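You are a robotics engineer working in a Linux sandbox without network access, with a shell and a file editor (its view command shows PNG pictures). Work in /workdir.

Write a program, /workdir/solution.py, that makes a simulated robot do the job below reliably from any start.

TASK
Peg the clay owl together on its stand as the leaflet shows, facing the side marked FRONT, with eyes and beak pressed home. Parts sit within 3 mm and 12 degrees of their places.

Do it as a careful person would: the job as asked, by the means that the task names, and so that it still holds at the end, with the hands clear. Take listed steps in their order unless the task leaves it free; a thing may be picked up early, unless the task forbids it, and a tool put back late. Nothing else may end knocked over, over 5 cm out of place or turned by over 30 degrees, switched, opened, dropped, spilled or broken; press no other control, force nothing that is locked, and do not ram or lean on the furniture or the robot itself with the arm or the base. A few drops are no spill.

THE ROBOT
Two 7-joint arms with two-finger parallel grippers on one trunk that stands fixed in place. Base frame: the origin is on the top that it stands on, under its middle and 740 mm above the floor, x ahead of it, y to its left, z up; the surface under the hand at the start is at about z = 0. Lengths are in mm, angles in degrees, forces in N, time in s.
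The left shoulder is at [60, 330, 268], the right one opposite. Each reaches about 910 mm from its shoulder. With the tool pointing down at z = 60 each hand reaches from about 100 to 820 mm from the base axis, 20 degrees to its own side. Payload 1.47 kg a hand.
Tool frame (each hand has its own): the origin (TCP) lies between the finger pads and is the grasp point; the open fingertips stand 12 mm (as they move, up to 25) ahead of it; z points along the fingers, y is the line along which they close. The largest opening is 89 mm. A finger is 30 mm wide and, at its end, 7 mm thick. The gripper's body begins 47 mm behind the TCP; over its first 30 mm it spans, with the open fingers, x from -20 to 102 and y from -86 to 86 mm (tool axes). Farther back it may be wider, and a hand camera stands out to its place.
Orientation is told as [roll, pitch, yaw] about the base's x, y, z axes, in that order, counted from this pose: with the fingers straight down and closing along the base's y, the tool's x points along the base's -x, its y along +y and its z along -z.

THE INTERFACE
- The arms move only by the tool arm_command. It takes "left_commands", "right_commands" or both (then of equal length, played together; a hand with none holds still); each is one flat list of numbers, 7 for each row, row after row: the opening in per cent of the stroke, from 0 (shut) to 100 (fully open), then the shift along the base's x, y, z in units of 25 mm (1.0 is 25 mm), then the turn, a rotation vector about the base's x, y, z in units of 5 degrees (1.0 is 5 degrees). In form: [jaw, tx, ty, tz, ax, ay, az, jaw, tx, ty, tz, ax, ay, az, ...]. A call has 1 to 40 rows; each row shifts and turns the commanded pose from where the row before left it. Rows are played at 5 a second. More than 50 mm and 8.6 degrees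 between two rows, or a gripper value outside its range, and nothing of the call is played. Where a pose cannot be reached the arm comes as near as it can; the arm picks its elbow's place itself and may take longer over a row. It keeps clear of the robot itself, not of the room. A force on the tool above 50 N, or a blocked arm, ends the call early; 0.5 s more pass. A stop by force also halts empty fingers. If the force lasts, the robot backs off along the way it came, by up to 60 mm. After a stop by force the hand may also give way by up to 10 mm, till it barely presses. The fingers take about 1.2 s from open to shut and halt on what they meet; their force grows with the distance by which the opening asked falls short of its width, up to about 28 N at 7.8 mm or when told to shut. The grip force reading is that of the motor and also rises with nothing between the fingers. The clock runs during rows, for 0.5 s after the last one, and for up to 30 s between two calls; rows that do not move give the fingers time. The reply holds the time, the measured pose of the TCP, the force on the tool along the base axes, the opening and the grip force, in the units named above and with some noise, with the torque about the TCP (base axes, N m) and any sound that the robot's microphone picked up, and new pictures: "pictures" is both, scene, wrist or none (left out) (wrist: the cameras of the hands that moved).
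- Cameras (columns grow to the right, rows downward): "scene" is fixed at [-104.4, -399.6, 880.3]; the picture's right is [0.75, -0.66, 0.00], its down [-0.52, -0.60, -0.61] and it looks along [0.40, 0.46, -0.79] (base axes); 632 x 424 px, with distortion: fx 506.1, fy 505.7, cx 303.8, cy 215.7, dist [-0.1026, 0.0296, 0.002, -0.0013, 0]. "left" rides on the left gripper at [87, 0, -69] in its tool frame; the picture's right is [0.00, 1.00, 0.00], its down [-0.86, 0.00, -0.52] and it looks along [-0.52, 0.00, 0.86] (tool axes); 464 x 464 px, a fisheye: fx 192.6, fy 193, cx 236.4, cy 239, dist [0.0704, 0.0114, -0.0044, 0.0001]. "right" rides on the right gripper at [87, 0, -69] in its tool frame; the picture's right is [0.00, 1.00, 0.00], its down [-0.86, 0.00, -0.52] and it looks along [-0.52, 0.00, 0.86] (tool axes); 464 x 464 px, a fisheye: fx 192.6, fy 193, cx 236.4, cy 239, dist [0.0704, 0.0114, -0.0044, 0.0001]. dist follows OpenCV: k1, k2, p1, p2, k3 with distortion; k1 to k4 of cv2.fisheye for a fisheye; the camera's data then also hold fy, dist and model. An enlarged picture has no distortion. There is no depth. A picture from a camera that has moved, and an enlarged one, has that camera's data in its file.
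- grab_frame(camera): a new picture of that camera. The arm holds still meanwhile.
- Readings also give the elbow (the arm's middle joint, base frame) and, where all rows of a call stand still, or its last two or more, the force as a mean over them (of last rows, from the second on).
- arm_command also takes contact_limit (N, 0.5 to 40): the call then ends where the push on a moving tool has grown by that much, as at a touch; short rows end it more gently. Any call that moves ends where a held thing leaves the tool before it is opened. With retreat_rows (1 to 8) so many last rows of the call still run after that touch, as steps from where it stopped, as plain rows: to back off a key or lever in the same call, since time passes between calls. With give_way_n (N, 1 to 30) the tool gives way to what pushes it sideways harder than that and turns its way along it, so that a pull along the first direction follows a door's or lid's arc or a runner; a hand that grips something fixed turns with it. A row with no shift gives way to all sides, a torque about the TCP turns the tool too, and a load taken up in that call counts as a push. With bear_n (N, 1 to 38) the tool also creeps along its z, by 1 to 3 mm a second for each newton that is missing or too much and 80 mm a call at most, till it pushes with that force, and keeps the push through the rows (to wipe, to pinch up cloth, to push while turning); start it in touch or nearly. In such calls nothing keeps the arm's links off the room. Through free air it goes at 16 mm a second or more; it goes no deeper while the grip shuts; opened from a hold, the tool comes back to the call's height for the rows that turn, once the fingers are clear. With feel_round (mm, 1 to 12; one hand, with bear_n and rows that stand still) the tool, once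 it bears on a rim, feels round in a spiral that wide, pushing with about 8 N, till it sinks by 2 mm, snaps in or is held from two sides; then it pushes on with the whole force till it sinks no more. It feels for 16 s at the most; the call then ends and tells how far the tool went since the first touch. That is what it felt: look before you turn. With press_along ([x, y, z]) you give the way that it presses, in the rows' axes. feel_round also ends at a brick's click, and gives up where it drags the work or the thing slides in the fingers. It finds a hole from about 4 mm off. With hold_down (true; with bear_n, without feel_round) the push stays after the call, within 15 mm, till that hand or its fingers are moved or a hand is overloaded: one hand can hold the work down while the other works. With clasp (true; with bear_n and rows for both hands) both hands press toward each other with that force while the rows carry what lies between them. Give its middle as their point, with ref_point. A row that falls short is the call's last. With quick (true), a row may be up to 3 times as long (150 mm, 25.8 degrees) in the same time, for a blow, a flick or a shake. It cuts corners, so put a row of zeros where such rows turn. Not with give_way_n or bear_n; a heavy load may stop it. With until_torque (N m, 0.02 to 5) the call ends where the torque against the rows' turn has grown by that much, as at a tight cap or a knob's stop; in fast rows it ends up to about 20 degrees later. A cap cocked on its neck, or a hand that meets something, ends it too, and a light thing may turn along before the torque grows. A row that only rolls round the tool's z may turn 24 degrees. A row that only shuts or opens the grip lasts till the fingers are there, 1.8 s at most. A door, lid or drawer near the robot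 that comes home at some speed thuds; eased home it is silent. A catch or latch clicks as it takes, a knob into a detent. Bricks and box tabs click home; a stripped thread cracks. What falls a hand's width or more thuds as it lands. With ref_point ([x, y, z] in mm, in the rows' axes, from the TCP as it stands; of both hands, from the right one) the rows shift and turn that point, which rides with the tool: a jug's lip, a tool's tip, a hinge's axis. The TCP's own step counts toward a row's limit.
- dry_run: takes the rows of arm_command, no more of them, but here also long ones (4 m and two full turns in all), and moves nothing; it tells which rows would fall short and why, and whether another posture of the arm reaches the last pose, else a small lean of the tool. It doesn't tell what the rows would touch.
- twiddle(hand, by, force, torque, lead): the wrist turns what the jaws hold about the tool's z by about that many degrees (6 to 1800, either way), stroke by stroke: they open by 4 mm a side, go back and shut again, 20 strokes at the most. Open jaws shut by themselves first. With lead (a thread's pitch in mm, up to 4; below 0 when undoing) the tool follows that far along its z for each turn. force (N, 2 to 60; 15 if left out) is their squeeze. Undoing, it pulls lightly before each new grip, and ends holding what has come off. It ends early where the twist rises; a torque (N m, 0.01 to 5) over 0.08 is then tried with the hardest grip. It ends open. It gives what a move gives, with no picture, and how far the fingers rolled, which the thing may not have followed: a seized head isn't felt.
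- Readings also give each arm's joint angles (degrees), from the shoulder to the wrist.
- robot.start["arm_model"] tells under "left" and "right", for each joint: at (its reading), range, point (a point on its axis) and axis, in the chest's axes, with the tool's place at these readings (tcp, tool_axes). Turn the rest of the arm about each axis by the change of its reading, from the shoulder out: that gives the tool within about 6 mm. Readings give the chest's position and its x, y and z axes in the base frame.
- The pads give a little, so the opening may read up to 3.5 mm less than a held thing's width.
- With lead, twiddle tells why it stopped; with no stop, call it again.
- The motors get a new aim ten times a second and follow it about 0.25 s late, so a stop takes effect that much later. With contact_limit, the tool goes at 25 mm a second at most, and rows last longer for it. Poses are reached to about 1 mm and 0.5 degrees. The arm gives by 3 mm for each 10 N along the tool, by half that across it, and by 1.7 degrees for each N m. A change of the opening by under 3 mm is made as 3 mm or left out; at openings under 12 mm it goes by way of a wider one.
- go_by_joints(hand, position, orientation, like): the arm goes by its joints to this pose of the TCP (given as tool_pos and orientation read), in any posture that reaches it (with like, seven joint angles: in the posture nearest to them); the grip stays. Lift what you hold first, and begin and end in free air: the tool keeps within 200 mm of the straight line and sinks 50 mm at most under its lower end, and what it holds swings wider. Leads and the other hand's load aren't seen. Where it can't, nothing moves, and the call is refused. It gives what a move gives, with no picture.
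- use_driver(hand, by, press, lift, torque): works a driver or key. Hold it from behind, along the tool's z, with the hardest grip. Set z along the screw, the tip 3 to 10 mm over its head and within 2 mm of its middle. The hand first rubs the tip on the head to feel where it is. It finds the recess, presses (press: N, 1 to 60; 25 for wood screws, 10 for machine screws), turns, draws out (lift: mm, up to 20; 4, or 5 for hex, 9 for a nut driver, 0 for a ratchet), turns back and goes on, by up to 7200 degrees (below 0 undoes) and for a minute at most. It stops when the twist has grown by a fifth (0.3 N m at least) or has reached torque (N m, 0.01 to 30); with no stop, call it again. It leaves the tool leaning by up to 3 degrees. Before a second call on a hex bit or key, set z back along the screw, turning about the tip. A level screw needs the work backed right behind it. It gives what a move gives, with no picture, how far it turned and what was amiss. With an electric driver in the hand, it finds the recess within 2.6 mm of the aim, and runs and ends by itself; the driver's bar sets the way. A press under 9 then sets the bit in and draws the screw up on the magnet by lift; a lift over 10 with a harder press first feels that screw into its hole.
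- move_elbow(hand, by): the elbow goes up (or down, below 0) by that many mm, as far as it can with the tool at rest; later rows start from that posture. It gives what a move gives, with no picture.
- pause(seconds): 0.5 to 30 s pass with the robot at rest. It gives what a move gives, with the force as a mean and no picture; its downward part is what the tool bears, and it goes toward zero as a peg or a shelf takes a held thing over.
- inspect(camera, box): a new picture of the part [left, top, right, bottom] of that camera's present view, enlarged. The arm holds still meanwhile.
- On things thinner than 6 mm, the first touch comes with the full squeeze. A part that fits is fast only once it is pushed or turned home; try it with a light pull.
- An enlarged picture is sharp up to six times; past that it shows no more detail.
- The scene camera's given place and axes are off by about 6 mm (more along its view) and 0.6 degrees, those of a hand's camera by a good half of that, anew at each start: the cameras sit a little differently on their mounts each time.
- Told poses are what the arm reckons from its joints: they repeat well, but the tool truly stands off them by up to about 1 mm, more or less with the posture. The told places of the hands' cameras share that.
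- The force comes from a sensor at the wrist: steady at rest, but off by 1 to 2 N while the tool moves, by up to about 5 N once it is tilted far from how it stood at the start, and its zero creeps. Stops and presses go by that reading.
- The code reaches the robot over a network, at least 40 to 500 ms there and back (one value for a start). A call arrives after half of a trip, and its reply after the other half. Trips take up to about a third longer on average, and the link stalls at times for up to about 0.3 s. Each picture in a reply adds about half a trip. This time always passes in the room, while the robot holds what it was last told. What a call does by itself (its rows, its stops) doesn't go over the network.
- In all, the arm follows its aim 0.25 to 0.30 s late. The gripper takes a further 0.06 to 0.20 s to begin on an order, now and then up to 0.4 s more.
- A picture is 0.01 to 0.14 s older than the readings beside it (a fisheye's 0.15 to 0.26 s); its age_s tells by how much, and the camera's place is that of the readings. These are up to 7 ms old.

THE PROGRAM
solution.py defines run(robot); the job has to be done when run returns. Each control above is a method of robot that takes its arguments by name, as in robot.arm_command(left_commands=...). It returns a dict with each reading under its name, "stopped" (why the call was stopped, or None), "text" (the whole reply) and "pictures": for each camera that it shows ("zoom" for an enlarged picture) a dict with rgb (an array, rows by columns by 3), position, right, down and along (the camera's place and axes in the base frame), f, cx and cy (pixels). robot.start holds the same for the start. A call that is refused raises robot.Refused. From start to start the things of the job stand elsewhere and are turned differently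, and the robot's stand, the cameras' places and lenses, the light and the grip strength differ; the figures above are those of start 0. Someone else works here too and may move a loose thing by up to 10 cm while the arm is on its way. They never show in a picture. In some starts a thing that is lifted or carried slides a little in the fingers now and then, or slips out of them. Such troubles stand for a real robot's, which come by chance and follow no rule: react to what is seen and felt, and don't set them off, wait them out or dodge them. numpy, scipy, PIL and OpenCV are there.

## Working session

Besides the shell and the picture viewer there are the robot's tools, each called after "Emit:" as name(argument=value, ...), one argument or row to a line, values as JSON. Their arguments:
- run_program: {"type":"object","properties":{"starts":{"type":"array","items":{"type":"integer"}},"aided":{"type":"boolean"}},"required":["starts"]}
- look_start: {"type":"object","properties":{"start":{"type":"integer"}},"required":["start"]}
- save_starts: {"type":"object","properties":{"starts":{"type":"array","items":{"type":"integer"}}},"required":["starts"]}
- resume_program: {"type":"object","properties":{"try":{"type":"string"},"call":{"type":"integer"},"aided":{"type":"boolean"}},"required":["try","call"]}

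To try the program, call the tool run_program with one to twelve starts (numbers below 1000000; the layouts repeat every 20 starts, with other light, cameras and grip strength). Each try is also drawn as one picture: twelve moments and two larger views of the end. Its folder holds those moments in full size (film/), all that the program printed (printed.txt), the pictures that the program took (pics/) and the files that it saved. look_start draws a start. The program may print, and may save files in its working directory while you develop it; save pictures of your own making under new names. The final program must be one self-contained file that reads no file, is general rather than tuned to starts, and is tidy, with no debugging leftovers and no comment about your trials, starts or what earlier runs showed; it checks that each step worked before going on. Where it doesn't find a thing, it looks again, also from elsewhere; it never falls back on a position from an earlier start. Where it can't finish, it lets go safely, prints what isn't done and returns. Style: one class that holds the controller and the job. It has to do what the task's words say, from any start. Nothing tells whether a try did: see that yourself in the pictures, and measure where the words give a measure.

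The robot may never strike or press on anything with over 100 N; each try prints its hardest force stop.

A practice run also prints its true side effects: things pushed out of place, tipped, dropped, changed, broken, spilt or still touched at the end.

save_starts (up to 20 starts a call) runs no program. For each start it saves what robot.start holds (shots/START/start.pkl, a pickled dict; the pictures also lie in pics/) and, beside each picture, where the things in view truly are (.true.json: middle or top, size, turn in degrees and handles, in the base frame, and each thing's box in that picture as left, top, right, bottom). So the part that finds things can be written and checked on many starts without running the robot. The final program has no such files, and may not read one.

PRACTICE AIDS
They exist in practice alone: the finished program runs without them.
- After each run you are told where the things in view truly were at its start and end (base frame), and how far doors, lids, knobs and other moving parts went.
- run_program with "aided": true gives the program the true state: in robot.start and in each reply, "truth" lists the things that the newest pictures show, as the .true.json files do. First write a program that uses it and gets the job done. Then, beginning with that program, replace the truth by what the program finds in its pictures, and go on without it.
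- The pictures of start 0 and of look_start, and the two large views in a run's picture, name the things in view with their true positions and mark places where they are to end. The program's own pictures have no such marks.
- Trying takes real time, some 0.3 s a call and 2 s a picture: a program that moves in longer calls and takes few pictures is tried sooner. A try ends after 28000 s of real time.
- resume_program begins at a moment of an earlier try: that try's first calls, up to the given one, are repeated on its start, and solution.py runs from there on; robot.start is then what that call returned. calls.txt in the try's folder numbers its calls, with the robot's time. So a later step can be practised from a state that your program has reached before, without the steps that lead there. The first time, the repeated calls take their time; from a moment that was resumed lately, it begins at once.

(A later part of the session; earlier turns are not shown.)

```bash
cd /workdir; cat src/d_shapes.py src/e_vision.py
```

```text
def level(x, y, z, yaw=0.0):
    return pose((x, y, z), turn(Z * yaw))


def both_sides(points, colour):
    return [piece(points, colour), piece(points * [-1, 1, 1], colour)]


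# A pegged part has its origin at the root of its peg, which points along -z and is widest along x.
# Body, head and stand have theirs at the foot of their axis, and their front toward -x.
FOOT_SEATS = [level(-35, 16 * s, 36.6, -90 - 20 * s) for s in (1, -1)]
TAIL_SEAT = level(34, 0, 36.6, 90)
WING_SEATS = [level(0, 14.5, 56, 180), level(0, -14.5, 56)]
EYE_SEATS = [pose((-19, 11.8 * s, 24.5), turn(-90 * Y)) for s in (1, -1)]
BEAK_SEAT = pose((-19, 0, 9.5), turn(-90 * Y))
TUFT_SEATS = [level(0, 13.5 * s, 40, 90) for s in (1, -1)]
SLOT, BORE = oblong(8.4, 3.4), oblong(8.6, 8.6)
PEG = piece(stack(oblong, (8, 3, 2), (8, 3, -9.85), (5, 1, -12)), "wood")
PIN = piece(stack(ring, (2, 2), (2, -9.15), (0.8, -12)), "wood")
BREAST_DOTS = np.array([(-25.6, y, z) for z, row in ((18.3, [0]), (26.1, [-5.2, 5.2]), (34.5, [-10.5, 0, 10.5]),
                                                     (43, [-5.1, 5.1])) for y in row])

# grips: (middle, closing axis, dislike).  rests: turns about x in which a part lies on the table.
BY_PEG = ((0, 0, -6.7), X, 0)
SHAPES = {
    "foot": solid([piece(lump((0, 0.9, 3.9), (8.95, 11.1, 9.1), (2.64, 2.5), floor=0), "orange"),
                   piece(lump((0, -9.2, 2.9), (3.6, 7.65, 4.8), floor=0, count=300), "orange"),
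                   *both_sides(lump((5.9, -9.3, 2.9), (3.6, 7.65, 4.8), turned=Z * 17.5, floor=0, count=300), "orange"),
                   PEG],
                  grips=[((0, 0, 5), X, 0), BY_PEG], rests=[39, 155, 168]),
    "tail": solid([piece(lump((0, 0, 13.15), (6.8, 5.9, 18.6), (2, 2.22), floor=0), "brown"),
                   *both_sides(lump((7.57, 0, 13.1), (6.8, 5.9, 18.6), (2, 2.22), Y * 16.75, 0), "brown"), PEG],
                  twins=2, grips=[((0, 0, 22), X, 0), ((0, 0, 14), Y, 0), BY_PEG], rests=[92]),
    "wing": solid([piece(cut(lump((0, -16.55, -14.9), (17.5, 6.8, 22.6), (2.2, 2.2)), Y, -13.1), "brown"),
                   piece(lump((0, -7.6, 3), (11.5, 12.4, 6.05), (2.6, 2.8), floor=0), "brown"),
                   piece(cut(lump((0, -16.55, -32.4), (5.3, 4.1, 14.5), count=300), Y, -13.1), "brown"),
                   *both_sides(cut(lump((8.3, -16.55, -28.5), (5.3, 4.1, 14.5), turned=Y * 1.5, count=300), Y, -13.1),
                               "brown"), PEG],
                  grips=[((0, -7.6, 3), X, 0), ((0, -16.55, -15), X, 0), ((0, -18, -22), Y, 3), ((0, -8, 4.5), Z, 6)],
                  rests=[-65.5, 90]),
    "tuft": solid([piece(lump((0, 0, 1.9), (7.8, 6.2, 19.1), (1.8, 1.8), floor=0), "brown"), PEG],
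                  twins=2, grips=[((0, 0, 7.5), X, 0), ((0, 0, 7.5), Y, 0), BY_PEG], rests=[95]),
    "beak": solid([piece(stack(ring, (6.8, 0), (6.45, 8.7), (0.85, 18.8)), "orange"), PIN],
                  twins=0, grips=[((0, 0, 8.3), X, 0), BY_PEG], rests=[92, 63, 119, 0]),
    "eye": solid([piece(stack(ring, (10.5, 0), (10.55, 8.1), (7.9, 10.2)), "grey"), PIN],
                 [mark(level(0, 0, 10.1), ring(4.8))],
                 twins=0, grips=[((0, 0, 6), X, 0), BY_PEG], rests=[53, 180, 90, 0]),
    "body": solid([piece(cut(lump((0, 0, 28), (25.05, 27.05, 34), (2.7, 2.7), floor=0, count=1500), Z, 55.9), "grey"),
                   piece(stack(ring, (9.5, 50), (9.5, 65.5)), "grey")],
                  [mark(level(0, 0, 65.5), BORE), mark(spin(X * 180), BORE)] + [mark(seat, SLOT) for seat in WING_SEATS],
                  grips=[((0, 0, 29), X, 1), ((0, 0, 29), Y, 0)], rests=[0, 90, -90]),
    "head": solid([piece(cut(cut(lump((0, 0, 20.5), (24, 28, 23.4), (3, 3), floor=0, count=1500), Z, 39.95), -X, 19),
                         "grey")],
                  [mark(spin(X * 180), BORE)] + [mark(seat, SLOT) for seat in TUFT_SEATS]
                  + [mark(seat, ring(2.3)) for seat in EYE_SEATS + [BEAK_SEAT]],
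                  grips=[((0, 0, 20.5), Y, 0), ((2.5, 0, 20.5), X, 0)], rests=[0, 90, -90, 180]),
    "stand": solid([piece(stack(oblong, (150, 150, 0), (150, 150, 17.8), (146.5, 146.5, 20)), "grey"),
                    piece(stack(oblong, (8.05, 8.05, 25), (8.05, 8.05, 116.2), (2.95, 2.95, 121.2)), "grey"),
                    piece(cut(lump((0, 0, 28), (62, 62, 10), (2.5, 3)), Z, 36.6), None),
                    piece(corners((-12, -97, 0), (12, 97, 3.5)), None),
                    piece(corners((-5, -92, 0), (5, 92, 7.5)), None)],
                   [mark(seat, SLOT) for seat in FOOT_SEATS + [TAIL_SEAT]]),
    "low block": solid([piece(corners((-47.5, -100, 0), (47.5, 100, 22)), "wood")], twins=2),
    "tall block": solid([piece(corners((-37.5, -50, 0), (37.5, 50, 4)), "wood"),
                         piece(corners((-4.7, -50, 0), (19.3, 50, 54)), "wood")],
                        [mark(level(2.8, y, 54, 90), SLOT) for y in (-28, 28)]),
    "leaflet": solid([piece(apply(pose((0, 0, 2), turn(Y * 28)), corners((0, -210, 0), (4, 210, 298))), "grey"),
                      piece(np.r_[corners((6, -210, 0), (193, 210, 3)), corners((140, -208, 255), (143, 208, 257))], None)]),
}
FINGER_SIDES = solid([piece(corners((-1, -1, -1), (1, 1, 1)), None)],  # of the wide open hand, facing its camera
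                     [mark(pose((15.2, y, 2.1), turn(Y * 90)), oblong(16, 5.2)) for y in (-48.95, 48.95)])
TRUNK = solid([piece(stack(ring, (51, 0), (51, 60)), None), piece(corners((-38, -36, 60), (38, 36, 90)), None),
               piece(corners((-115, -29, 86), (75, 29, 114)), None),
               piece(np.r_[ring(18, 110, 12) + (-6, 0, 0), ring(18, 900, 12) + (-200, 0, 0)], None)]
              + [piece(stack(ring, (radius, 0), (radius, top)) + (60, y, 0), None)
                 for y in (-330, 330) for radius, top in ((66, 22), (50, 200))])
TRUNK_BOXES = [box(np.eye(4), (-115, -45, 0), (62, 45, 114)), box(np.eye(4), (0, -29, 86), (75, 29, 114)),
               box(pose((-6, 0, 110), turn(-Y * 13.8)), (-20, -20, 0), (20, 20, 900))]

# The leaflet's order.  Each part slides so far along its seat's z onto the thing that carries it.
STEPS = [Record(kind=kind, carrier=carrier, seat=seat, slide=slide, taper=2.5 if slide == 12 else 5,
                tight=kind in ("eye", "beak"))
         for kind, carrier, seats, slide in (
    ("foot", "stand", FOOT_SEATS, 12), ("tail", "stand", [TAIL_SEAT], 12), ("body", "stand", [level(0, 0, 36.6)], 84.6),
    ("wing", "body", WING_SEATS, 12), ("head", "stand", [level(0, 0, 102.1)], 19.1), ("eye", "head", EYE_SEATS, 12),
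    ("beak", "head", [BEAK_SEAT], 12), ("tuft", "head", TUFT_SEATS, 12)) for seat in seats]


# ---------------------------------------------------------------- seeing

TABLE_TINT = np.array([-0.27, -0.11])  # log of red and of blue over green, where the grey clay has none


def ramp(value, low, high):
    return np.clip((value - low) / (high - low), 0, 1)


def tints(rgb):
    logs = np.log(rgb + 4.0)
    return logs[..., 0] - logs[..., 1], logs[..., 2] - logs[..., 1], rgb[..., 1]


def white_balance(rgb):
    """Gains that give the green top, which fills much of a first picture, its proper colour."""
    red, blue, light = tints(cv2.blur(np.float32(rgb), (5, 5)))
    lit = (light > 40) & (blue < 0.02)
    top = lit & (red < np.percentile(red[lit], 15) + 0.08)
    return np.exp([TABLE_TINT[0] - np.median(red[top]), 0, TABLE_TINT[1] - np.median(blue[top])]) * 110 / np.median(light[top])


def likeness(rgb, colour):
    """How well white-balanced pixels match a named colour, from 0 to 1."""
    red, blue, light = tints(rgb)
    if colour == "green":
        return ramp(red, -0.09, -0.17) * ramp(blue, 0.14, 0.06)
    if colour == "brown":
        return ramp(red, 0.22, 0.34) * ramp(blue + red, -0.25, -0.1)
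    if colour == "orange":
        return ramp(red, 0.24, 0.38) * ramp(blue + red, 0.0, -0.12)
    if colour == "red":
        return ramp(red, 0.22, 0.34)
    if colour == "wood":
        return ramp(red, -0.08, -0.01) * ramp(red, 0.32, 0.22) * ramp(blue, -0.03, -0.11)
    if colour == "grey":
        return ramp(red, -0.15, -0.08) * ramp(red, 0.2, 0.12) * ramp(blue, -0.2, -0.1) * ramp(light, 20, 36)
    return ramp(light, 62, 42) * ramp(np.abs(red), 0.2, 0.12)


def sample(image, pixels):
    pixels = np.asarray(pixels, np.float32)
    return cv2.remap(image, pixels[..., 0], pixels[..., 1], cv2.INTER_LINEAR, borderMode=cv2.BORDER_REPLICATE)


def rim_points(points, pixels, spacing):
    """Evenly spaced points on the outline of a convex piece, and their outward normals in the picture."""
    hull = cv2.convexHull(pixels.astype(np.float32), returnPoints=False)[:, 0]
    after = np.roll(hull, -1)
    sides = pixels[after] - pixels[hull]
    ends = np.cumsum(norm(sides))
    count = int(np.clip(ends[-1] / spacing, 10, 160))
    along = (np.arange(count) + 0.5) * ends[-1] / count
    i = np.searchsorted(ends, along)
    share = ((ends[i] - along) / (norm(sides[i]) + 1e-9))[:, None]
    return share * points[hull[i]] + (1 - share) * points[after[i]], unit(sides[i][:, ::-1] * [1, -1])


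def hidden(eye, points, solids, grown=0.4, slack=1.0):
    """Which points the solids, a list of (pose, pieces), hide from the eye."""
    out = np.zeros(len(points), bool)
    length = norm(points - eye)
    for T, pieces in solids:
        into = inverse(T)
        start, ends = apply(into, eye), apply(into, points)
        ways = (ends - start) / length[:, None]
        for part in pieces:
            to = part.middle - start
            if part.colour == "camera" and norm(to) < 70:
                continue
            along = np.clip(ways @ to, 0, length)
            near = ~out & (to @ to - along * (2 * (ways @ to) - along) < (part.reach + grown) ** 2)
            if near.any():
                out[near] = ray_span(part, start, ends[near], grown) < 1 - slack / length[near]
    return out


def outline(shape, T, view, solids=(), spacing=5.0):
    """The visible edge points of a shape at T, in its own axes, with their normals and colours."""
    into = inverse(view.T) @ T
    eye = inverse(into)[:3, 3]
    found = [(np.zeros((0, shape.pieces[0].points.shape[1])), np.zeros((0, 2)), np.zeros(0, "U6"))]
    for part in shape.pieces + shape.marks:
        if part.colour is None or part.colour == "dark" and unit(eye - part.middle) @ part.normal < 0.2:
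            continue
        pixels = to_pixels(view.lens, apply(into, part.points[:, :3]))
        points, normals = rim_points(part.points, pixels, spacing / (2 if part.colour in ("dark", "wood") else 1))
        keep = np.ones(len(points), bool)
        for other in shape.pieces:
            if part.colour == "dark":
                lifted = points[:, :3] + part.normal * 1.5
                if piece_distance(other, part.middle) > 0.5:
                    keep &= ray_span(other, eye, lifted, 1.0) > 1
            elif other is not part:
                keep &= ray_span(other, eye, points[:, :3]) > (1e6 if other.colour == part.colour else 1)
        found.append((points[keep], normals[keep], np.full(keep.sum(), part.colour, "U6")))
    points, normals, colours = map(np.concatenate, zip(*found))
    pixels = to_pixels(view.lens, apply(into, points[:, :3]))
    keep = ((pixels > 4) & (pixels < np.array(view.rgb.shape[1::-1]) - 5)).all(1)
    keep[keep] = ~hidden(view.T[:3, 3], apply(T, points[keep, :3]), solids)
    return points[keep], normals[keep], colours[keep]


def find_edges(view, pixels, normals, colours, reach):
    """How far along each normal the edge lies in the picture, and how sure that is."""
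    steps = np.arange(-reach - 4, reach + 5)
    lines = pixels[:, None] + steps[:, None] * normals[:, None]
    beside = (normals[:, ::-1] * [1, -1])[:, None]
    profile = sum(sample(view.rgb, lines + k * beside) for k in (-1, 0, 1)) / 3
    wide = (profile[:, :-1] + profile[:, 1:]) / 2
    inner, outer = wide[:, :-7], wide[:, 7:]
    slope = norm(profile[:, 2:] - profile[:, :-2])
    peak = slope[:, 3:-3]
    score = np.zeros_like(peak)
    for colour in set(colours):
        k = colours == colour
        if colour == "dark":
            score[k] = ramp(np.log((outer[k, :, 1] + 8) / (profile[k, 2:-6, 1] + 8)), 0.15, 0.6)
        else:
            score[k] = likeness(inner[k], colour) * (1 - 0.7 * likeness(outer[k], colour))
    score *= (peak >= slope[:, 2:-4]) & (peak >= slope[:, 4:-2])
    score *= ramp(peak, 5, 20) * np.sqrt(peak / (peak.max(1, keepdims=True) + 1e-6))
    best = (score * np.exp(-0.7 * (steps[4:-4] / reach) ** 2)).argmax(1)
    rows = np.arange(len(best))
    a, b, c = (slope[rows, best + k] for k in (2, 3, 4))
    return steps[best + 4] + np.clip((c - a) / (4 * b - 2 * a - 2 * c + 1e-6), -0.5, 0.5), score[rows, best]


def pixel_pull(view, points, normals):
    """Pixels of points in a view without distortion, and how each moves along its normal as its point moves."""
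    local = apply(inverse(view.T), points)
    a = np.c_[normals, -(normals * local[:, :2]).sum(1) / local[:, 2]] * (view.lens.K[0, 0] / local[:, 2:])
    return to_pixels(view.lens, local), a @ view.T[:3, :3].T


SIGHTS = all_round(300)
ATTITUDES = np.array([turn_onto(d, Z) for d in all_round(70)])
ATTITUDES = (axis_turns(2, np.radians(np.arange(0, 360, 24)))[:, None] @ ATTITUDES).reshape(-1, 3, 3)


def silhouettes(shape, count=28):
    """For each of SIGHTS, points and normals of the outline of a shape's clay, in its own axes."""
    clay = [p.points for p in shape.pieces if p.colour != "wood"]
    every = np.concatenate(clay)
    out = []
    for sight in SIGHTS:
        axes = turn_onto(Z, sight)[:, :2]
        scale = 90 / shape.reach
        image = np.zeros((200, 200), np.uint8)
        for points in clay:
            flat = (points - shape.middle) @ axes * scale + 100
            cv2.fillConvexPoly(image, cv2.convexHull(flat.round().astype(np.int32)), 1)
        line = max(cv2.findContours(image, cv2.RETR_EXTERNAL, cv2.CHAIN_APPROX_NONE)[0], key=len)[:, 0]
        i = np.arange(count) * len(line) // count
        normals = unit((line[(i + 4) % len(line)] - line[i - 4])[:, ::-1] * [-1, 1])
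        flat = (line[i] - 100) / scale
        depth = ((every - shape.middle) @ sight)[cKDTree((every - shape.middle) @ axes).query(flat)[1]]
        out.append([flat @ axes.T + depth[:, None] * sight, normals @ axes.T])
    return np.array(out, np.float32)


def edge_map(view, colour, solids=()):
    """Per pixel: signed distance to the rim of what has this colour, its direction, and whether bare table shows."""
    smooth = cv2.GaussianBlur(view.rgb, (0, 0), 1.0)
    alike = [(T, pieces) for T, pieces in solids if pieces[0].colour == colour]
    mask = ((likeness(smooth, colour) > 0.5) & ~covered(view, alike, 0.3)).astype(np.uint8)
    if colour == "grey":
        mask = cv2.morphologyEx(mask, cv2.MORPH_OPEN, np.ones((5, 5), np.uint8))
        cv2.drawContours(mask, cv2.findContours(mask, cv2.RETR_EXTERNAL, cv2.CHAIN_APPROX_SIMPLE)[0], -1, 1, -1)
        mask &= likeness(smooth, "green") < 0.5
    distance = (np.minimum(cv2.distanceTransform(1 - mask, cv2.DIST_L2, 5), 500)
                - np.minimum(cv2.distanceTransform(mask, cv2.DIST_L2, 5), 500))
    slope = unit(np.dstack(np.gradient(cv2.GaussianBlur(distance, (0, 0), 2.0))[::-1]))
    return np.dstack([distance, slope, likeness(smooth, "green")]).astype(np.float32)


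def likely_poses(shape, views, maps, middles, attitudes, keep=6):
    """Fits many first guesses to the coloured patches in the views; gives the best distinct poses."""
    if shape.silhouettes is None:
        shape.silhouettes = silhouettes(shape)
    R, t = np.float32(attitudes), np.float32(middles)
    for soft, share in ((6, 1), (5, 1), (4, 0.5), (3, 1), (3, 0.5), (2, 1), (1.5, 0.5), (1, 1), (1, 1), (1, 1)):
        H = np.tile(np.diag([0.3] * 3 + [0.004 * shape.reach ** 2 * 20] * 3), (len(R), 1, 1))
        G, cost = np.zeros((len(R), 6, 1)), np.zeros(len(R))
        for view, edges in zip(views, maps):
            eye = view.T[:3, 3]
            which = (np.einsum("nij,ni->nj", R, eye - t) @ SIGHTS.T).argmax(1)
            arms, normals = np.moveaxis(shape.silhouettes[which] @ R.transpose(0, 2, 1)[:, None], 1, 0)
            seen = sample(edges, project(view, arms + t[:, None]))
            miss = seen[..., 0] * (((t - eye) @ view.T[:3, 2]) / view.lens.K[0, 0])[:, None]
            agree = ramp((seen[..., 1:3] * unit(normals @ view.T[:3, :2])).sum(-1), 0.3, 0.8)
            bare = seen[..., 3] * (miss > 0)
            cost += (np.minimum(np.abs(miss) + 1.5 * (1 - agree), 1.5) + bare * np.minimum(miss, 4)).mean(1)
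            weight = agree * (1 / (1 + (miss / soft) ** 2) + 0.5 * bare / (1 + np.abs(miss) / soft))
            J = np.concatenate([normals, np.cross(arms, normals)], -1)
            Jt = (J * weight[..., None]).transpose(0, 2, 1)
            H += Jt @ J
            G -= Jt @ miss[..., None]
        step = np.linalg.solve(H, G)[..., 0]
        order = np.argsort(cost)[:max(int(share * len(R)), min(len(R), 60))]
        R = np.float32(Rotation.from_rotvec(step[order, 3:]).as_matrix() @ R[order])
        t, cost = np.float32(t + step[:, :3])[order], cost[order] / len(views)
    best = []
    for Rk, tk, ck in zip(Rotation.from_matrix(R).as_matrix(), t, cost):
        T = pose(tk - Rk @ shape.middle, Rk)
        if ck < cost[0] + 0.35 and all(differ(shape, T, B) > 4 for _, B in best):
            best.append((ck, T))
        if len(best) == keep:
            break
    return best


def nearest_twin(shape, T, to):
    """Of the poses that look the same as T, the one that is turned most like another."""
    if shape.twins == 0:
        return pose(T[:3, 3], turn_onto(to[:3, 2], T[:3, 2]) @ to[:3, :3])
    return min((T @ spin(Z * 360 * k / shape.twins) for k in range(shape.twins)), key=lambda A: apart(A, to)[1])


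def differ(shape, A, B):
    """How far, at the most, a shape's points lie apart in two poses."""
    return norm(apply(nearest_twin(shape, A, B), shape.hull) - apply(B, shape.hull)).max()
```

```bash
cd /workdir; cat src/f_finding.py src/g_grasps.py
```

```text
# ---------------------------------------------------------------- finding things in pictures

MAP_CORNER, MAP_SIZE, MAP_STEP = np.array([-150.0, 850.0]), (550, 850), 2.0
OUTLINE_SWELL = 0.15  # an outline may show so much too wide or too narrow all round
FOOTPRINTS = {  # kind: (height, middle, size, turns) of the patch that it shows from above
    "stand": (20, 0, (150, 150), range(-45, 45, 5)),
    "leaflet": (0, 18, (36, 420), range(-30, 31, 2)),
    "low block": (20, 0, (95, 200), range(-90, 90, 4)),
    "tall block": (10, 0, (75, 100), range(-90, 90, 6)),
}


def new_thing(kind, T, doubt=(5, 10)):
    """A thing at pose T, which may be off by about doubt (mm, degrees)."""
    return Record(kind=kind, shape=SHAPES[kind], T=T, doubt=doubt, step=None, agreement=0.0, seen=0, snapped=False, pressed=0)


def middle_of(thing):
    return apply(thing.T, thing.shape.middle)


def lowest(shape, T):
    return apply(T, shape.hull)[:, 2].min()


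def as_solids(things):
    return [(thing.T, thing.shape.pieces) for thing in things]


def nudged(T, step):
    return pose(T[:3, 3] + step[:3], turn(step[3:]) @ T[:3, :3])


def edge_terms(thing, view, solids, reach):
    """The thing's edges in a view: points, their pull on the picture, how far off they lie, and weights."""
    points, normals, colours = outline(thing.shape, thing.T, view, solids)
    if not len(points):
        return None
    points = apply(thing.T, points)
    scale = view.lens.K[0, 0] / ((points.mean(0) - view.T[:3, 3]) @ view.T[:3, 2])
    pixels, pull = pixel_pull(view, points, normals)
    reach = int(np.clip(reach * scale, 3, 45))
    miss, sure = find_edges(view, pixels, normals, colours, reach)
    detail = colours != thing.shape.colour
    return Record(points=points, pull=pull, miss=miss, detail=detail, scale=scale,
                  weight=sure * np.where(detail, 0.5, 0.15) / (1 + (4 * miss / reach) ** 2),
                  met=(sure > 0.08) & (np.abs(miss) < max(1.2, 0.3 * scale)))


def adjust(things, views, others, reaches, mounts=None):
    """Fits the poses of things to their edges in the views, while each view may be off by its slack.

    With mounts, the places of the cameras on the hands are fitted too.  Sets each thing's agreement."""
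    views = [Record(**vars(view)) for view in views]
    doubts = [t.doubt for t in things] + [v.slack for v in views] + [(4, 0.5) if mounts else (1e-4, 1e-4)] * 2
    stiffness = np.concatenate([np.repeat(d, 6 // len(d)) for d in doubts]) ** -2.0
    moved = np.zeros(len(stiffness))
    for reach in reaches:
        H, G = np.diag(stiffness), -stiffness * moved
        for i, thing in enumerate(things):
            solids = as_solids(t for t in things + others if t is not thing)
            met, detail = [np.zeros(0, bool)], [np.zeros(0, bool)]
            for j, view in enumerate(views):
                terms = edge_terms(thing, view, solids + view.robot, reach)
                if terms:
                    on_thing, on_view = (np.c_[terms.pull, np.radians(np.cross(terms.points - centre, terms.pull))]
                                         for centre in (thing.T[:3, 3], view.T[:3, 3]))
                    J = np.zeros((len(on_view), len(doubts), 6))
                    J[:, i], J[:, len(things) + j] = on_thing, -on_view
                    J[:, HANDS.index(view.hand) - 2] = (-on_view.reshape(-1, 3) @ view.T[:3, :3]).reshape(-1, 6)
                    J = J.reshape(len(J), -1)
                    rim = terms.weight * ~terms.detail
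                    share = J.T @ rim / (rim.sum() + (OUTLINE_SWELL * terms.scale) ** -2)
                    H += J.T @ (J * terms.weight[:, None]) - np.outer(share, rim @ J)
                    G += J.T @ (terms.weight * terms.miss) - share * (rim @ terms.miss)
                    met.append(terms.met)
                    detail.append(terms.detail)
            met, detail = np.concatenate(met), np.concatenate(detail)
            worth = np.where(detail, min(4, 0.5 * (~detail).sum() / max(detail.sum(), 1) + 0.2), 1)
            thing.agreement, thing.seen = (met * worth).sum() / max(worth.sum(), 1), len(met)
        step = np.linalg.solve(H, G)
        moved += step
        step = step.reshape(-1, 6)
        for item, by in zip(things + views, step):
            item.T = nudged(item.T, by)
        for hand, by in zip(HANDS, step[-2:]) if mounts else ():
            mounts[hand] = mounts[hand] @ nudged(np.eye(4), by)
            for view in views:
                if view.hand == hand:
                    view.T = view.T @ nudged(np.eye(4), by)


def covered(view, solids, grown):
    """The pixels of a view that show the given solids, or come close to them."""
    height, width = view.rgb.shape[:2]
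    grid = np.dstack(np.meshgrid(np.arange(1.5, width, 4), np.arange(1.5, height, 4)))
    points = view.T[:3, 3] + 2000 * rays(view, grid)
    mask = hidden(view.T[:3, 3], points, solids, grown).reshape(grid.shape[:2])
    return cv2.resize(mask.astype(np.float32), None, fx=4, fy=4)[:height, :width] > 0.2


def from_above(view, z=0.0):
    """A view turned straight down, so that the plane at height z appears as a map."""
    eye = view.T[:3, 3]
    f = (eye[2] - z) / MAP_STEP
    cx, cy = (eye[:2] - MAP_CORNER) * [1, -1] / MAP_STEP
    grid = np.dstack(np.meshgrid(*map(np.arange, MAP_SIZE))) * [MAP_STEP, -MAP_STEP] + MAP_CORNER
    pixels = project(view, np.dstack([grid, np.full(grid.shape[:2], z)]))
    if view.shown is None:
        view.shown = np.uint8(~covered(view, view.robot, 8) & (view.rgb.max(-1) > 12))
        view.shown = cv2.erode(view.shown, np.ones((5, 5), np.uint8), borderValue=0)
    return Record(T=pose(eye, np.diag([1.0, -1, -1])), rgb=sample(view.rgb, pixels), shown=sample(view.shown, pixels) > 0,
                  lens=Record(K=np.array([[f, 0, cx], [0, f, cy], [0, 0, 1]]), model=None, dist=()), robot=[])


def table_edges(views):
    """The least and greatest x and y of the green top, and whether a wall stands at its left and its right."""
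    maps = [from_above(view) for view in views]
    shown = sum(m.shown.astype(int) for m in maps)
    green, grey = (sum(likeness(m.rgb, c) * m.shown for m in maps) > 0.6 * shown + 0.01 for c in ("green", "grey"))
    green = cv2.morphologyEx(green.astype(np.uint8), cv2.MORPH_OPEN, np.ones((9, 9), np.uint8))
    (top, bottom), (near, far) = (np.flatnonzero(green.sum(axis) > 50)[[0, -1]] for axis in (1, 0))
    walls = [grey[rows, near:far].sum() >= 0.5 * (shown[rows, near:far] > 0).sum()
             for rows in (slice(max(top - 40, 0), top), slice(bottom, bottom + 40))]
    return np.array([[near, bottom], [far, top]]) * [MAP_STEP, -MAP_STEP] + MAP_CORNER, walls


def find_fixture(kind, views, known, edges):
    """The rough pose of a large thing, from the patch that it makes on the green top; None if there is none."""
    z, middle, size, yaws = FOOTPRINTS[kind]
    maps = [from_above(view, z) for view in views]
    shown = [m.shown & ~covered(m, as_solids(known), 0) for m in maps]
    patch = sum((2 * likeness(m.rgb, SHAPES[kind].colour) - 1) * s for m, s in zip(maps, shown)) / (sum(shown) + 0.1)
    reach = int(norm(size) / 2 / MAP_STEP) + 20
    grid = np.dstack(np.meshgrid(*[np.arange(-reach, reach + 1)] * 2)) * [MAP_STEP, -MAP_STEP]
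    (near, bottom), (far, top) = ((edges - MAP_CORNER) / [MAP_STEP, -MAP_STEP]).astype(int)
    found = []
    for yaw in yaws:
        local = grid @ turn(Z * yaw)[:2, :2]
        out = (np.abs(local - (middle, 0)) - np.array(size) / 2).max(-1)
        inside, around = out < 0, (out > 0) & (out < 25)
        if kind == "leaflet":
            around = around * np.where(local[..., 0] < 0, 1, 3 * (local[..., 0] < size[0]))
        score = cv2.filter2D(np.float32(patch), -1, np.float32(inside / inside.sum() - around / around.sum()))
        _, best, _, place = cv2.minMaxLoc(score[top:bottom, near:far - 30])
        found.append((best, *(np.add(place, (near, top)) * [MAP_STEP, -MAP_STEP] + MAP_CORNER), 0, yaw))
    return level(*max(found)[1:]) if max(found)[0] > 0.7 else None


def blobs(view, mask, z):
    """The connected parts of a mask: each one's line of sight, and its place and area if it is at height z."""
    _, labels, stats, centres = cv2.connectedComponentsWithStats(
        cv2.morphologyEx(mask.astype(np.uint8), cv2.MORPH_OPEN, np.ones((2, 2), np.uint8)))
    for i in np.flatnonzero(stats[1:, 4] >= 8) + 1:
        place = at_height(view, centres[i], z)[0]
        way = place - view.T[:3, 3]
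        area = stats[i, 4] * (norm(way) / view.lens.K[0, 0]) ** 2 * (unit(way) @ view.T[:3, 2]) ** 3
        if 15 < area < 12000:
            yield Record(place=place, area=area, eye=view.T[:3, 3], way=unit(way)), labels == i


def patches(view, known, grown, z=10.0):
    """The patches of clay colour in a view that none of the known things explains."""
    rgb = cv2.GaussianBlur(view.rgb, (0, 0), 0.8)
    shown = ~covered(view, view.robot, 5) if view.shown is None else view.shown
    red, blue, _ = tints(rgb)
    out = []
    for name, colours in (("red", ("brown", "orange")), ("grey", ("grey",))):
        alike = as_solids(t for t in known if t.shape.colour in colours or t.kind == "leaflet")
        mask = (likeness(rgb, name) > 0.6) & shown & ~covered(view, alike, grown)
        if name == "grey":
            mask &= (red > -0.06) & (blue > -0.09)
        for patch, inside in blobs(view, mask, z):
            if patch.area > 45:
                patch.colour = name if name == "grey" else "orange" if np.median((red + blue)[inside]) < -0.12 else "brown"
                out.append(patch)
    return out


def specks(view, colour, z):
    """The small dark or wooden spots in a view that have pale clay all round them."""
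    rgb, scale = cv2.GaussianBlur(view.rgb, (0, 0), 1.0), view.lens.K[0, 0] / 250
    light, pale = rgb[..., 1], likeness(rgb, "grey")
    wide, outer, inner = (np.ones((int(size * scale) + 2,) * 2, np.uint8) for size in (16, 4, 2))
    mask = light < 0.45 * cv2.morphologyEx(light, cv2.MORPH_CLOSE, wide) if colour == "dark" else likeness(rgb, colour) > 0.7
    mask = cv2.morphologyEx(np.uint8(mask), cv2.MORPH_CLOSE, outer) & ~covered(view, view.robot, 3)
    return [speck for speck, inside in blobs(view, mask, z) if speck.area < 130
            and pale[cv2.dilate(np.uint8(inside), outer) > cv2.dilate(np.uint8(inside), inner)].mean() > 0.7]


def eye_signs(views, z):
    """Places where two views agree on what may be an eye's pupil or its pin, with the poses that the eye may then have."""
    signs = []
    for colour, least, height, tilts in (("dark", 36, 10.5, (0, 53, 90)), ("wood", 15, -6, (180, 90))):
        turns = [turn(Z * yaw) @ turn(X * tilt) for tilt in tilts for yaw in range(0, 360 if tilt % 180 else 1, 24)]
        for first, second in combinations([specks(view, colour, z) for view in views], 2):
            for pair in product(first, second):
                place = crossing(pair)
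                if (off_line(pair[0], place) < 1.5 and max(s.area for s in pair) > least and pair[0].way @ pair[1].way < 0.97
                        and abs(place[2] - z) < 40 and all(norm(place - sign.place) > 4 for sign in signs)):
                    signs.append(Record(place=place, poses=[pose(place - height * R[:, 2], R) for R in turns],
                                        colour="grey", area=350, lines=pair, views=[]))
    return signs


def crossing(lines):
    """The point nearest to the lines of sight of some patches."""
    across = [np.eye(3) - np.outer(p.way, p.way) for p in lines]
    return np.linalg.solve(sum(across) + 1e-3 * np.eye(3),
                           sum(M @ p.eye for M, p in zip(across, lines)) + 1e-3 * lines[0].place)


def off_line(patch, point):
    return norm(np.cross(point - patch.eye, patch.way))


def resting(shape):
    """Attitudes in which a shape is likely to lie."""
    tilts = [turn(X * tilt) for tilt in shape.rests]
    return np.array([turn(Z * yaw) @ R for R in tilts for yaw in range(0, 360, 10)])


def distance_to(solids, points):
    return np.min([np.full(np.shape(points)[:-1], 1e3)]
                  + [piece_distance(p, apply(inverse(T), points)) for T, pieces in solids for p in pieces], 0)


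def buried(thing, known):
    """Whether a thing would stick in the table, or deep in the known things."""
    return (lowest(thing.shape, thing.T) < -2.5
            or np.median(distance_to(as_solids(known), apply(thing.T, thing.shape.core))) < 0)


def best_fit(guesses, views, known):
    """Of some guesses, each a kind of part and its pose, the one that fits the views best."""
    best = None
    for kind, T in guesses:
        thing = new_thing(kind, T)
        adjust([thing], views, known, (2.5, 1.5, 1.0))
        if thing.agreement > 0.3:
            adjust([thing], views, known, (1.0, 1.0, 0.6, 0.4))
        if thing.seen > 45 and (best is None or thing.agreement > best.agreement) and not buried(thing, known):
            best = thing
            if best.agreement > 0.88:
                break
    return best


def first_guesses(kinds, views, known, middle, area, random, like=None):
    """Kinds of parts and poses that roughly match what the views show about a point; they may be known to be like a pose."""
    maps = {}
    for kind in kinds:
        shape = SHAPES[kind]
        if shape.colour not in maps:
            maps[shape.colour] = [edge_map(view, shape.colour, as_solids(known)) for view in views]
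        attitudes = np.concatenate([resting(shape)] * 4 + [ATTITUDES])
        if like is not None:
            attitudes = Rotation.from_rotvec(random.normal(0, 0.45, (500, 3))).as_matrix() @ like[:3, :3]
        spread = max(1.0, np.sqrt(area) - shape.reach) / 2
        middles = middle + random.normal(0, 1, (len(attitudes), 3)) * [spread, spread, 1]
        for _, T in likely_poses(shape, views, maps[shape.colour], middles, attitudes):
            yield kind, T


def breast_contrast(T, view):
    """How much paler the places of the body's dots are than the clay between them; None if they face away."""
    if unit(view.T[:3, 3] - apply(T, BREAST_DOTS[4])) @ -T[:3, 0] < 0.35:
        return None
    gaps = BREAST_DOTS[[1, 2, 4, 6, 7]]
    dots, clay = (sample(view.rgb, project(view, apply(T, p))[None])[0, :, 1] for p in (gaps, gaps + (0.8, 0, -6)))
    return np.median(dots / clay)


# ---------------------------------------------------------------- grasps

STROKE = 88.8
LEAST_GAP = 0.7
FLIGHT_FLOOR = 62.0
PASSING_COST, LAYING_COST, UTMOST_COST = 6.0, 19.0, 32.0
ALOFT = pose(5000 * Z)
UPRIGHT = np.zeros(7)
JOINT_EFFORT = np.array([1.3, 1.3, 1, 1, 0.8, 0.8, 0.6])
CAMERA_TURNS = np.array([spin(Z * roll) @ spin(-X * nod) for roll in range(0, 360, 45) for nod in (0, 28)])
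MISSES = np.array(list(product(np.arange(-4, 4.1, 0.25), repeat=2)))
PAD_PLACES = np.array(list(product((0, -5, 5, -8.5, 8.5, -10.5, 10.5, -12, 12, -13.2, 13.2), (3, 4, 5, 6.5, 8.5, 12, 18))))


def fingertip(opening):
    return knuckle(opening)[1] + 60.8


@lru_cache(None)
def hand_points(shut, opened, fine):
    """Points on the hand as it opens from one width to another, each with the room that it is to keep."""
    out = []
    for i, part in enumerate(hand_pieces(shut)[:2] + hand_pieces(opened)):
        points = surface(part.points, 2.5 if i < 4 else 6.0) if fine else part.points
        out.append(np.c_[points, 4 * ramp(points[:, 2], 5, -40)])
    return np.concatenate(out)


def gaps(points, poses, solids):
    """For each of some poses, the least room that points keep from the table and the solids, up to 4 mm."""
    poses = np.reshape(poses, (-1, 4, 4))
    world = points[:, :3] @ poses[:, :3, :3].transpose(0, 2, 1) + poses[:, None, :3, 3]
    gap, alive = np.minimum((world[..., 2] - points[:, 3]).min(1), 4), np.zeros(2 * len(poses))
    for T, part in ((T, part) for T, pieces in solids for part in pieces):
        if (gap > -0.7).sum() < 0.7 * len(alive):
            alive = np.flatnonzero(gap > -0.7)
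            if not len(alive):
                break
            cloud = np.ascontiguousarray(world[alive].reshape(-1, 3).T)
            low, high = cloud.min(1), cloud.max(1)
        centre, half = apply(T, part.middle), np.abs(T[:3, :3]) @ part.half + 8
        if (centre + half > low).all() and (centre - half < high).all():
            near = np.flatnonzero(np.abs(cloud[2] - centre[2]) < half[2])
            near = near[(np.abs(cloud[0, near] - centre[0]) < half[0]) & (np.abs(cloud[1, near] - centre[1]) < half[1])]
            if len(near):
                room = piece_distance(part, (cloud[:, near].T - T[:3, 3]) @ T[:3, :3]) - points[near % len(points), 3]
                np.minimum.at(gap, alive[near // len(points)], room)
    return gap


def sight_cost(tool, point, solids):
    """What it costs that something stands between a hand's camera and a point, given in the tool's axes."""
    line = np.linspace((87, 0, -69), point, 30)[:24]
    return 4 * ramp(gaps(np.c_[line, np.full(24, 5)], tool, solids)[0], 4, -2)


def gap_cost(gap):
    return np.where(gap < LEAST_GAP, np.inf, 1.3 * np.maximum(2.5 - gap, 0) ** 2)


def new_grasp(tool, width, cost=0.0, play=3, slack=0.0):
    """A hold on a part: the tool's pose in the part's axes, and the width between the pads.

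    The jaws must open by play to free the part; by slack the hand may come closer to things than else."""
    return Record(tool=tool, width=round(width), cost=cost, bound=cost, key=tool.tobytes(), play=play, slack=slack)


def proper_pinches(shape, up):
    """Pinches by a part's grips: (middle, line through the contacts, closing axis, dislike)."""
    for middle, axis, dislike in shape.grips:
        slope = 90 - angle_between(axis, up)
        for slant in (0,) if not 4 < abs(slope) < 50 else (0, slope / 2, np.clip(slope, -30, 30)):
            yield middle, axis, turn(unit(np.cross(up, axis)) * slant) @ axis, dislike + 0.15 * abs(slant)


def makeshift_pinches(shape, up):
    """Level pinches from any side, in which a part may turn somewhat."""
    for closing in ring(1, 0, 24)[:12] @ turn_onto(up, Z):
        along = shape.skin @ closing
        a, b = (shape.skin[side * along > (side * along).max() - 0.4].mean(0) for side in (1, -1))
        yield (a + b) / 2, unit(a - b), closing, 6 + 0.2 * angle_between(a - b, closing)


def grasps(shape, T, pinches=proper_pinches):
    """Ways to hold a part that lies at T, the best first."""
    up, out = T[2, :3], []
    for middle, axis, closing, dislike in pinches(shape, up):
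        skin = shape.skin - middle
        across = np.abs(skin @ closing)
        half = across[norm(np.cross(skin, axis)) < 3].max(initial=1)
        skin, across = skin[across > half - 0.5], across[across > half - 0.5]
        for sign, lean in product((1, -1) if shape.twins or abs(up[2]) < 0.98 else (1,), range(0, 360, 10)):
            R = turn_onto(Y, closing) @ turn(Y * lean) @ np.diag([sign, sign, 1])
            tilt = angle_between(R[:, 2], -up)
            if tilt > 92:
                continue
            x, z = (skin @ R[:, ::2]).T[:, None] + (PAD_PLACES * [1, -1]).T[..., None]
            widths = 2 * (across * ((np.abs(x) < 15.7) & (z < 0.5) & (z > -40))).max(1)
            edges = (np.abs(PAD_PLACES) * [-1, 1] + [15.2, 0] - np.abs(half * axis @ R[:, ::2])) / (2 if shape.bulky else 1)
            costs = (dislike + (tilt / 45) ** 2 + (R[:, 0] @ up < -0.3)
                     + (0.3 * np.maximum(7 - edges, 0) ** 2 + 0.02 * np.abs(PAD_PLACES)).sum(1))
            for (aside, depth), width, cost in zip(PAD_PLACES, widths, costs):
                if 0 < width < 2 * half + 2.8:
                    out.append(new_grasp(pose(middle - R @ (aside, 0, fingertip(width) - depth), R), width, cost))
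    for width in {g.width for g in out}:
        same = [g for g in out if g.width == width]
        for g, cost in zip(same, gap_cost(gaps(hand_points(width, width + 5, False), [T @ g.tool for g in same], []))):
            g.bound = g.cost + cost
    return sorted((g for g in out if g.bound < np.inf), key=lambda g: g.bound)


def twins_of(shape, T):
    count = shape.twins or 24
    return np.array([T @ spin(Z * 360 * k / count) for k in range(count)])


def presses(shape):
    """Ways to set the shut fingers just over a part's top, with their tips or an edge."""
    tip, top = fingertip(0), shape.hull[shape.hull[:, 2].argmax()] * (0, shape.twins == 1, 1) + 2.5 * Z
    touches = {180: (0, 0, tip), 90: (15.2, 0, tip - 7), -90: (-15.2, 0, tip - 7)}
    turns = product(range(0, 360, 30) if shape.twins else (0,), touches)
    return [new_grasp(pose(top) @ spin(Z * roll) @ spin(Y * lean) @ inverse(pose(touches[lean])), 0) for roll, lean in turns]


def bearings(block, part, theirs):
    """Ways to set the shut fingers just over a peg block's top, clear of some balls and close to a part; the best first."""
    top, pads, out = block.pieces[-1], np.concatenate([pad.points for pad in hand_pieces(0)[:2]]), []
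    ours = hand_balls(0)
    for place in top.middle + (top.half - (9, 9, 0)) * list(product((-1, -0.5, 0, 0.5, 1), np.linspace(-1, 1, 13), [1])):
        x, y, _ = place - part
        for heading, tilt, roll in product((0, -40, 40), (25, 40, 55), range(0, 360, 90)):
            R = turn(Z * (np.degrees(np.arctan2(y, x)) + heading)) @ turn(Y * tilt) @ turn(Z * roll) @ TOOL_DOWN
            tips = pads @ R.T
            tool = pose(place + 2.5 * Z - tips[tips[:, 2] < tips[:, 2].min() + 0.5].mean(0), R)
            if ball_gap(theirs[:, :3], theirs[:, 3], apply(tool, ours[:, :3]), ours[:, 3]) > 6:
                out.append(new_grasp(tool, 0, np.hypot(x, y) / 6 + norm(place - top.middle) / 15 + (tilt / 45) ** 2))
    return sorted(out, key=lambda g: g.cost)


def new_site(shape, poses, solids, costs=0.0, outs=32 * Z, partner=None, play=5, stays=False):
    """A place of a part: the poses that it may have there, what stands round it, and each pose's cost and first shift out."""
    return Record(shape=shape, poses=np.array(poses), solids=solids, costs=np.broadcast_to(costs, len(poses)), stays=stays,
                  outs=np.broadcast_to(outs, (len(poses), 3)), partner=partner, play=play, rough={}, checked={})


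def passing_site(shape, partner):
    """A part in mid-air, while the other hand has a grasp on it."""
    return new_site(shape, twins_of(shape, ALOFT), [(ALOFT @ partner.tool, hand_pieces(partner.width))], partner=partner)


def parting(shape, grasp, partner):
    """The way, in a part's axes, on which a hand comes to it and leaves while the other hand is at it; or None."""
    ours, theirs = (np.c_[apply(g.tool, hand_balls(g.width)[:, :3]), hand_balls(g.width)[:, 3]] for g in (grasp, partner))
    rear = hand_balls(0)[:, 2] < -60
    for out in -grasp.tool[:3, 2], unit(partner.tool[:3, 2] - grasp.tool[:3, 2]), partner.tool[:3, 2]:
        lengths = np.array([0, 3, 7, 12, 20, 32, 50, 75, 100, 120, 140, 170, 200])
        centres = ours[:, :3] + lengths[:, None, None] * out
        clear = ball_gap(centres, ours[:, 3], theirs[:, :3], theirs[:, 3]) > 52 + shape.reach
        if not clear[-1] or min(ball_gap(centres[:, rear], ours[rear, 3], theirs[:, :3], theirs[:, 3]).min(),
                                ball_gap(centres, ours[:, 3], theirs[rear, :3], theirs[rear, 3]).min()) < 5:
            continue
        gap = 4
        for a, b, way in ((grasp, partner, out), (partner, grasp, -out)):
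            passage = [shifted(ALOFT @ a.tool, way * length) for length in lengths[:7]]
            if gap > LEAST_GAP:
                gap = min(gap, gaps(hand_points(a.width, a.width + 10, True), passage, passing_site(shape, b).solids).min() - 1,
                          gaps(hand_points(a.width + 10, a.width + 10, True), passage, [(ALOFT, shape.pieces)]).min())
        if gap > LEAST_GAP:
            return Record(cost=float(gap_cost(gap)), opening=grasp.width + 10,
                          way=np.array([shifted(grasp.tool, out * length) for length in (0, 32, lengths[clear.argmax()])]))
    return None


def rough_costs(site, options):
    """What each of some grasps costs at each pose of a site, going by the room round the corners of the hand."""
    fresh = [g for g in options if g.key not in site.rough]
    for width in {g.width for g in fresh}:
        same = [g for g in fresh if g.width == width]
        gap = gaps(hand_points(width, width + site.play, False), [site.poses @ g.tool for g in same], site.solids)
        for g, room in zip(same, gap.reshape(len(same), -1)):
            site.rough[g.key] = site.costs + gap_cost(room + g.slack)
    return [site.rough[g.key] for g in options]


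def laid(shape, place, R, above):
    """The pose of a part that is so far over a place on the table."""
    T = pose((*place, 0), R) @ pose(-shape.middle)
    return shifted(T, Z * (above - lowest(shape, T)))


def misfit(shape, T, seat):
    """Where a part sits in its seat's axes, and by what angle it is turned from it."""
    off = inverse(seat) @ nearest_twin(shape, T, seat)
    return off[:3, 3], angle_of(off)
```

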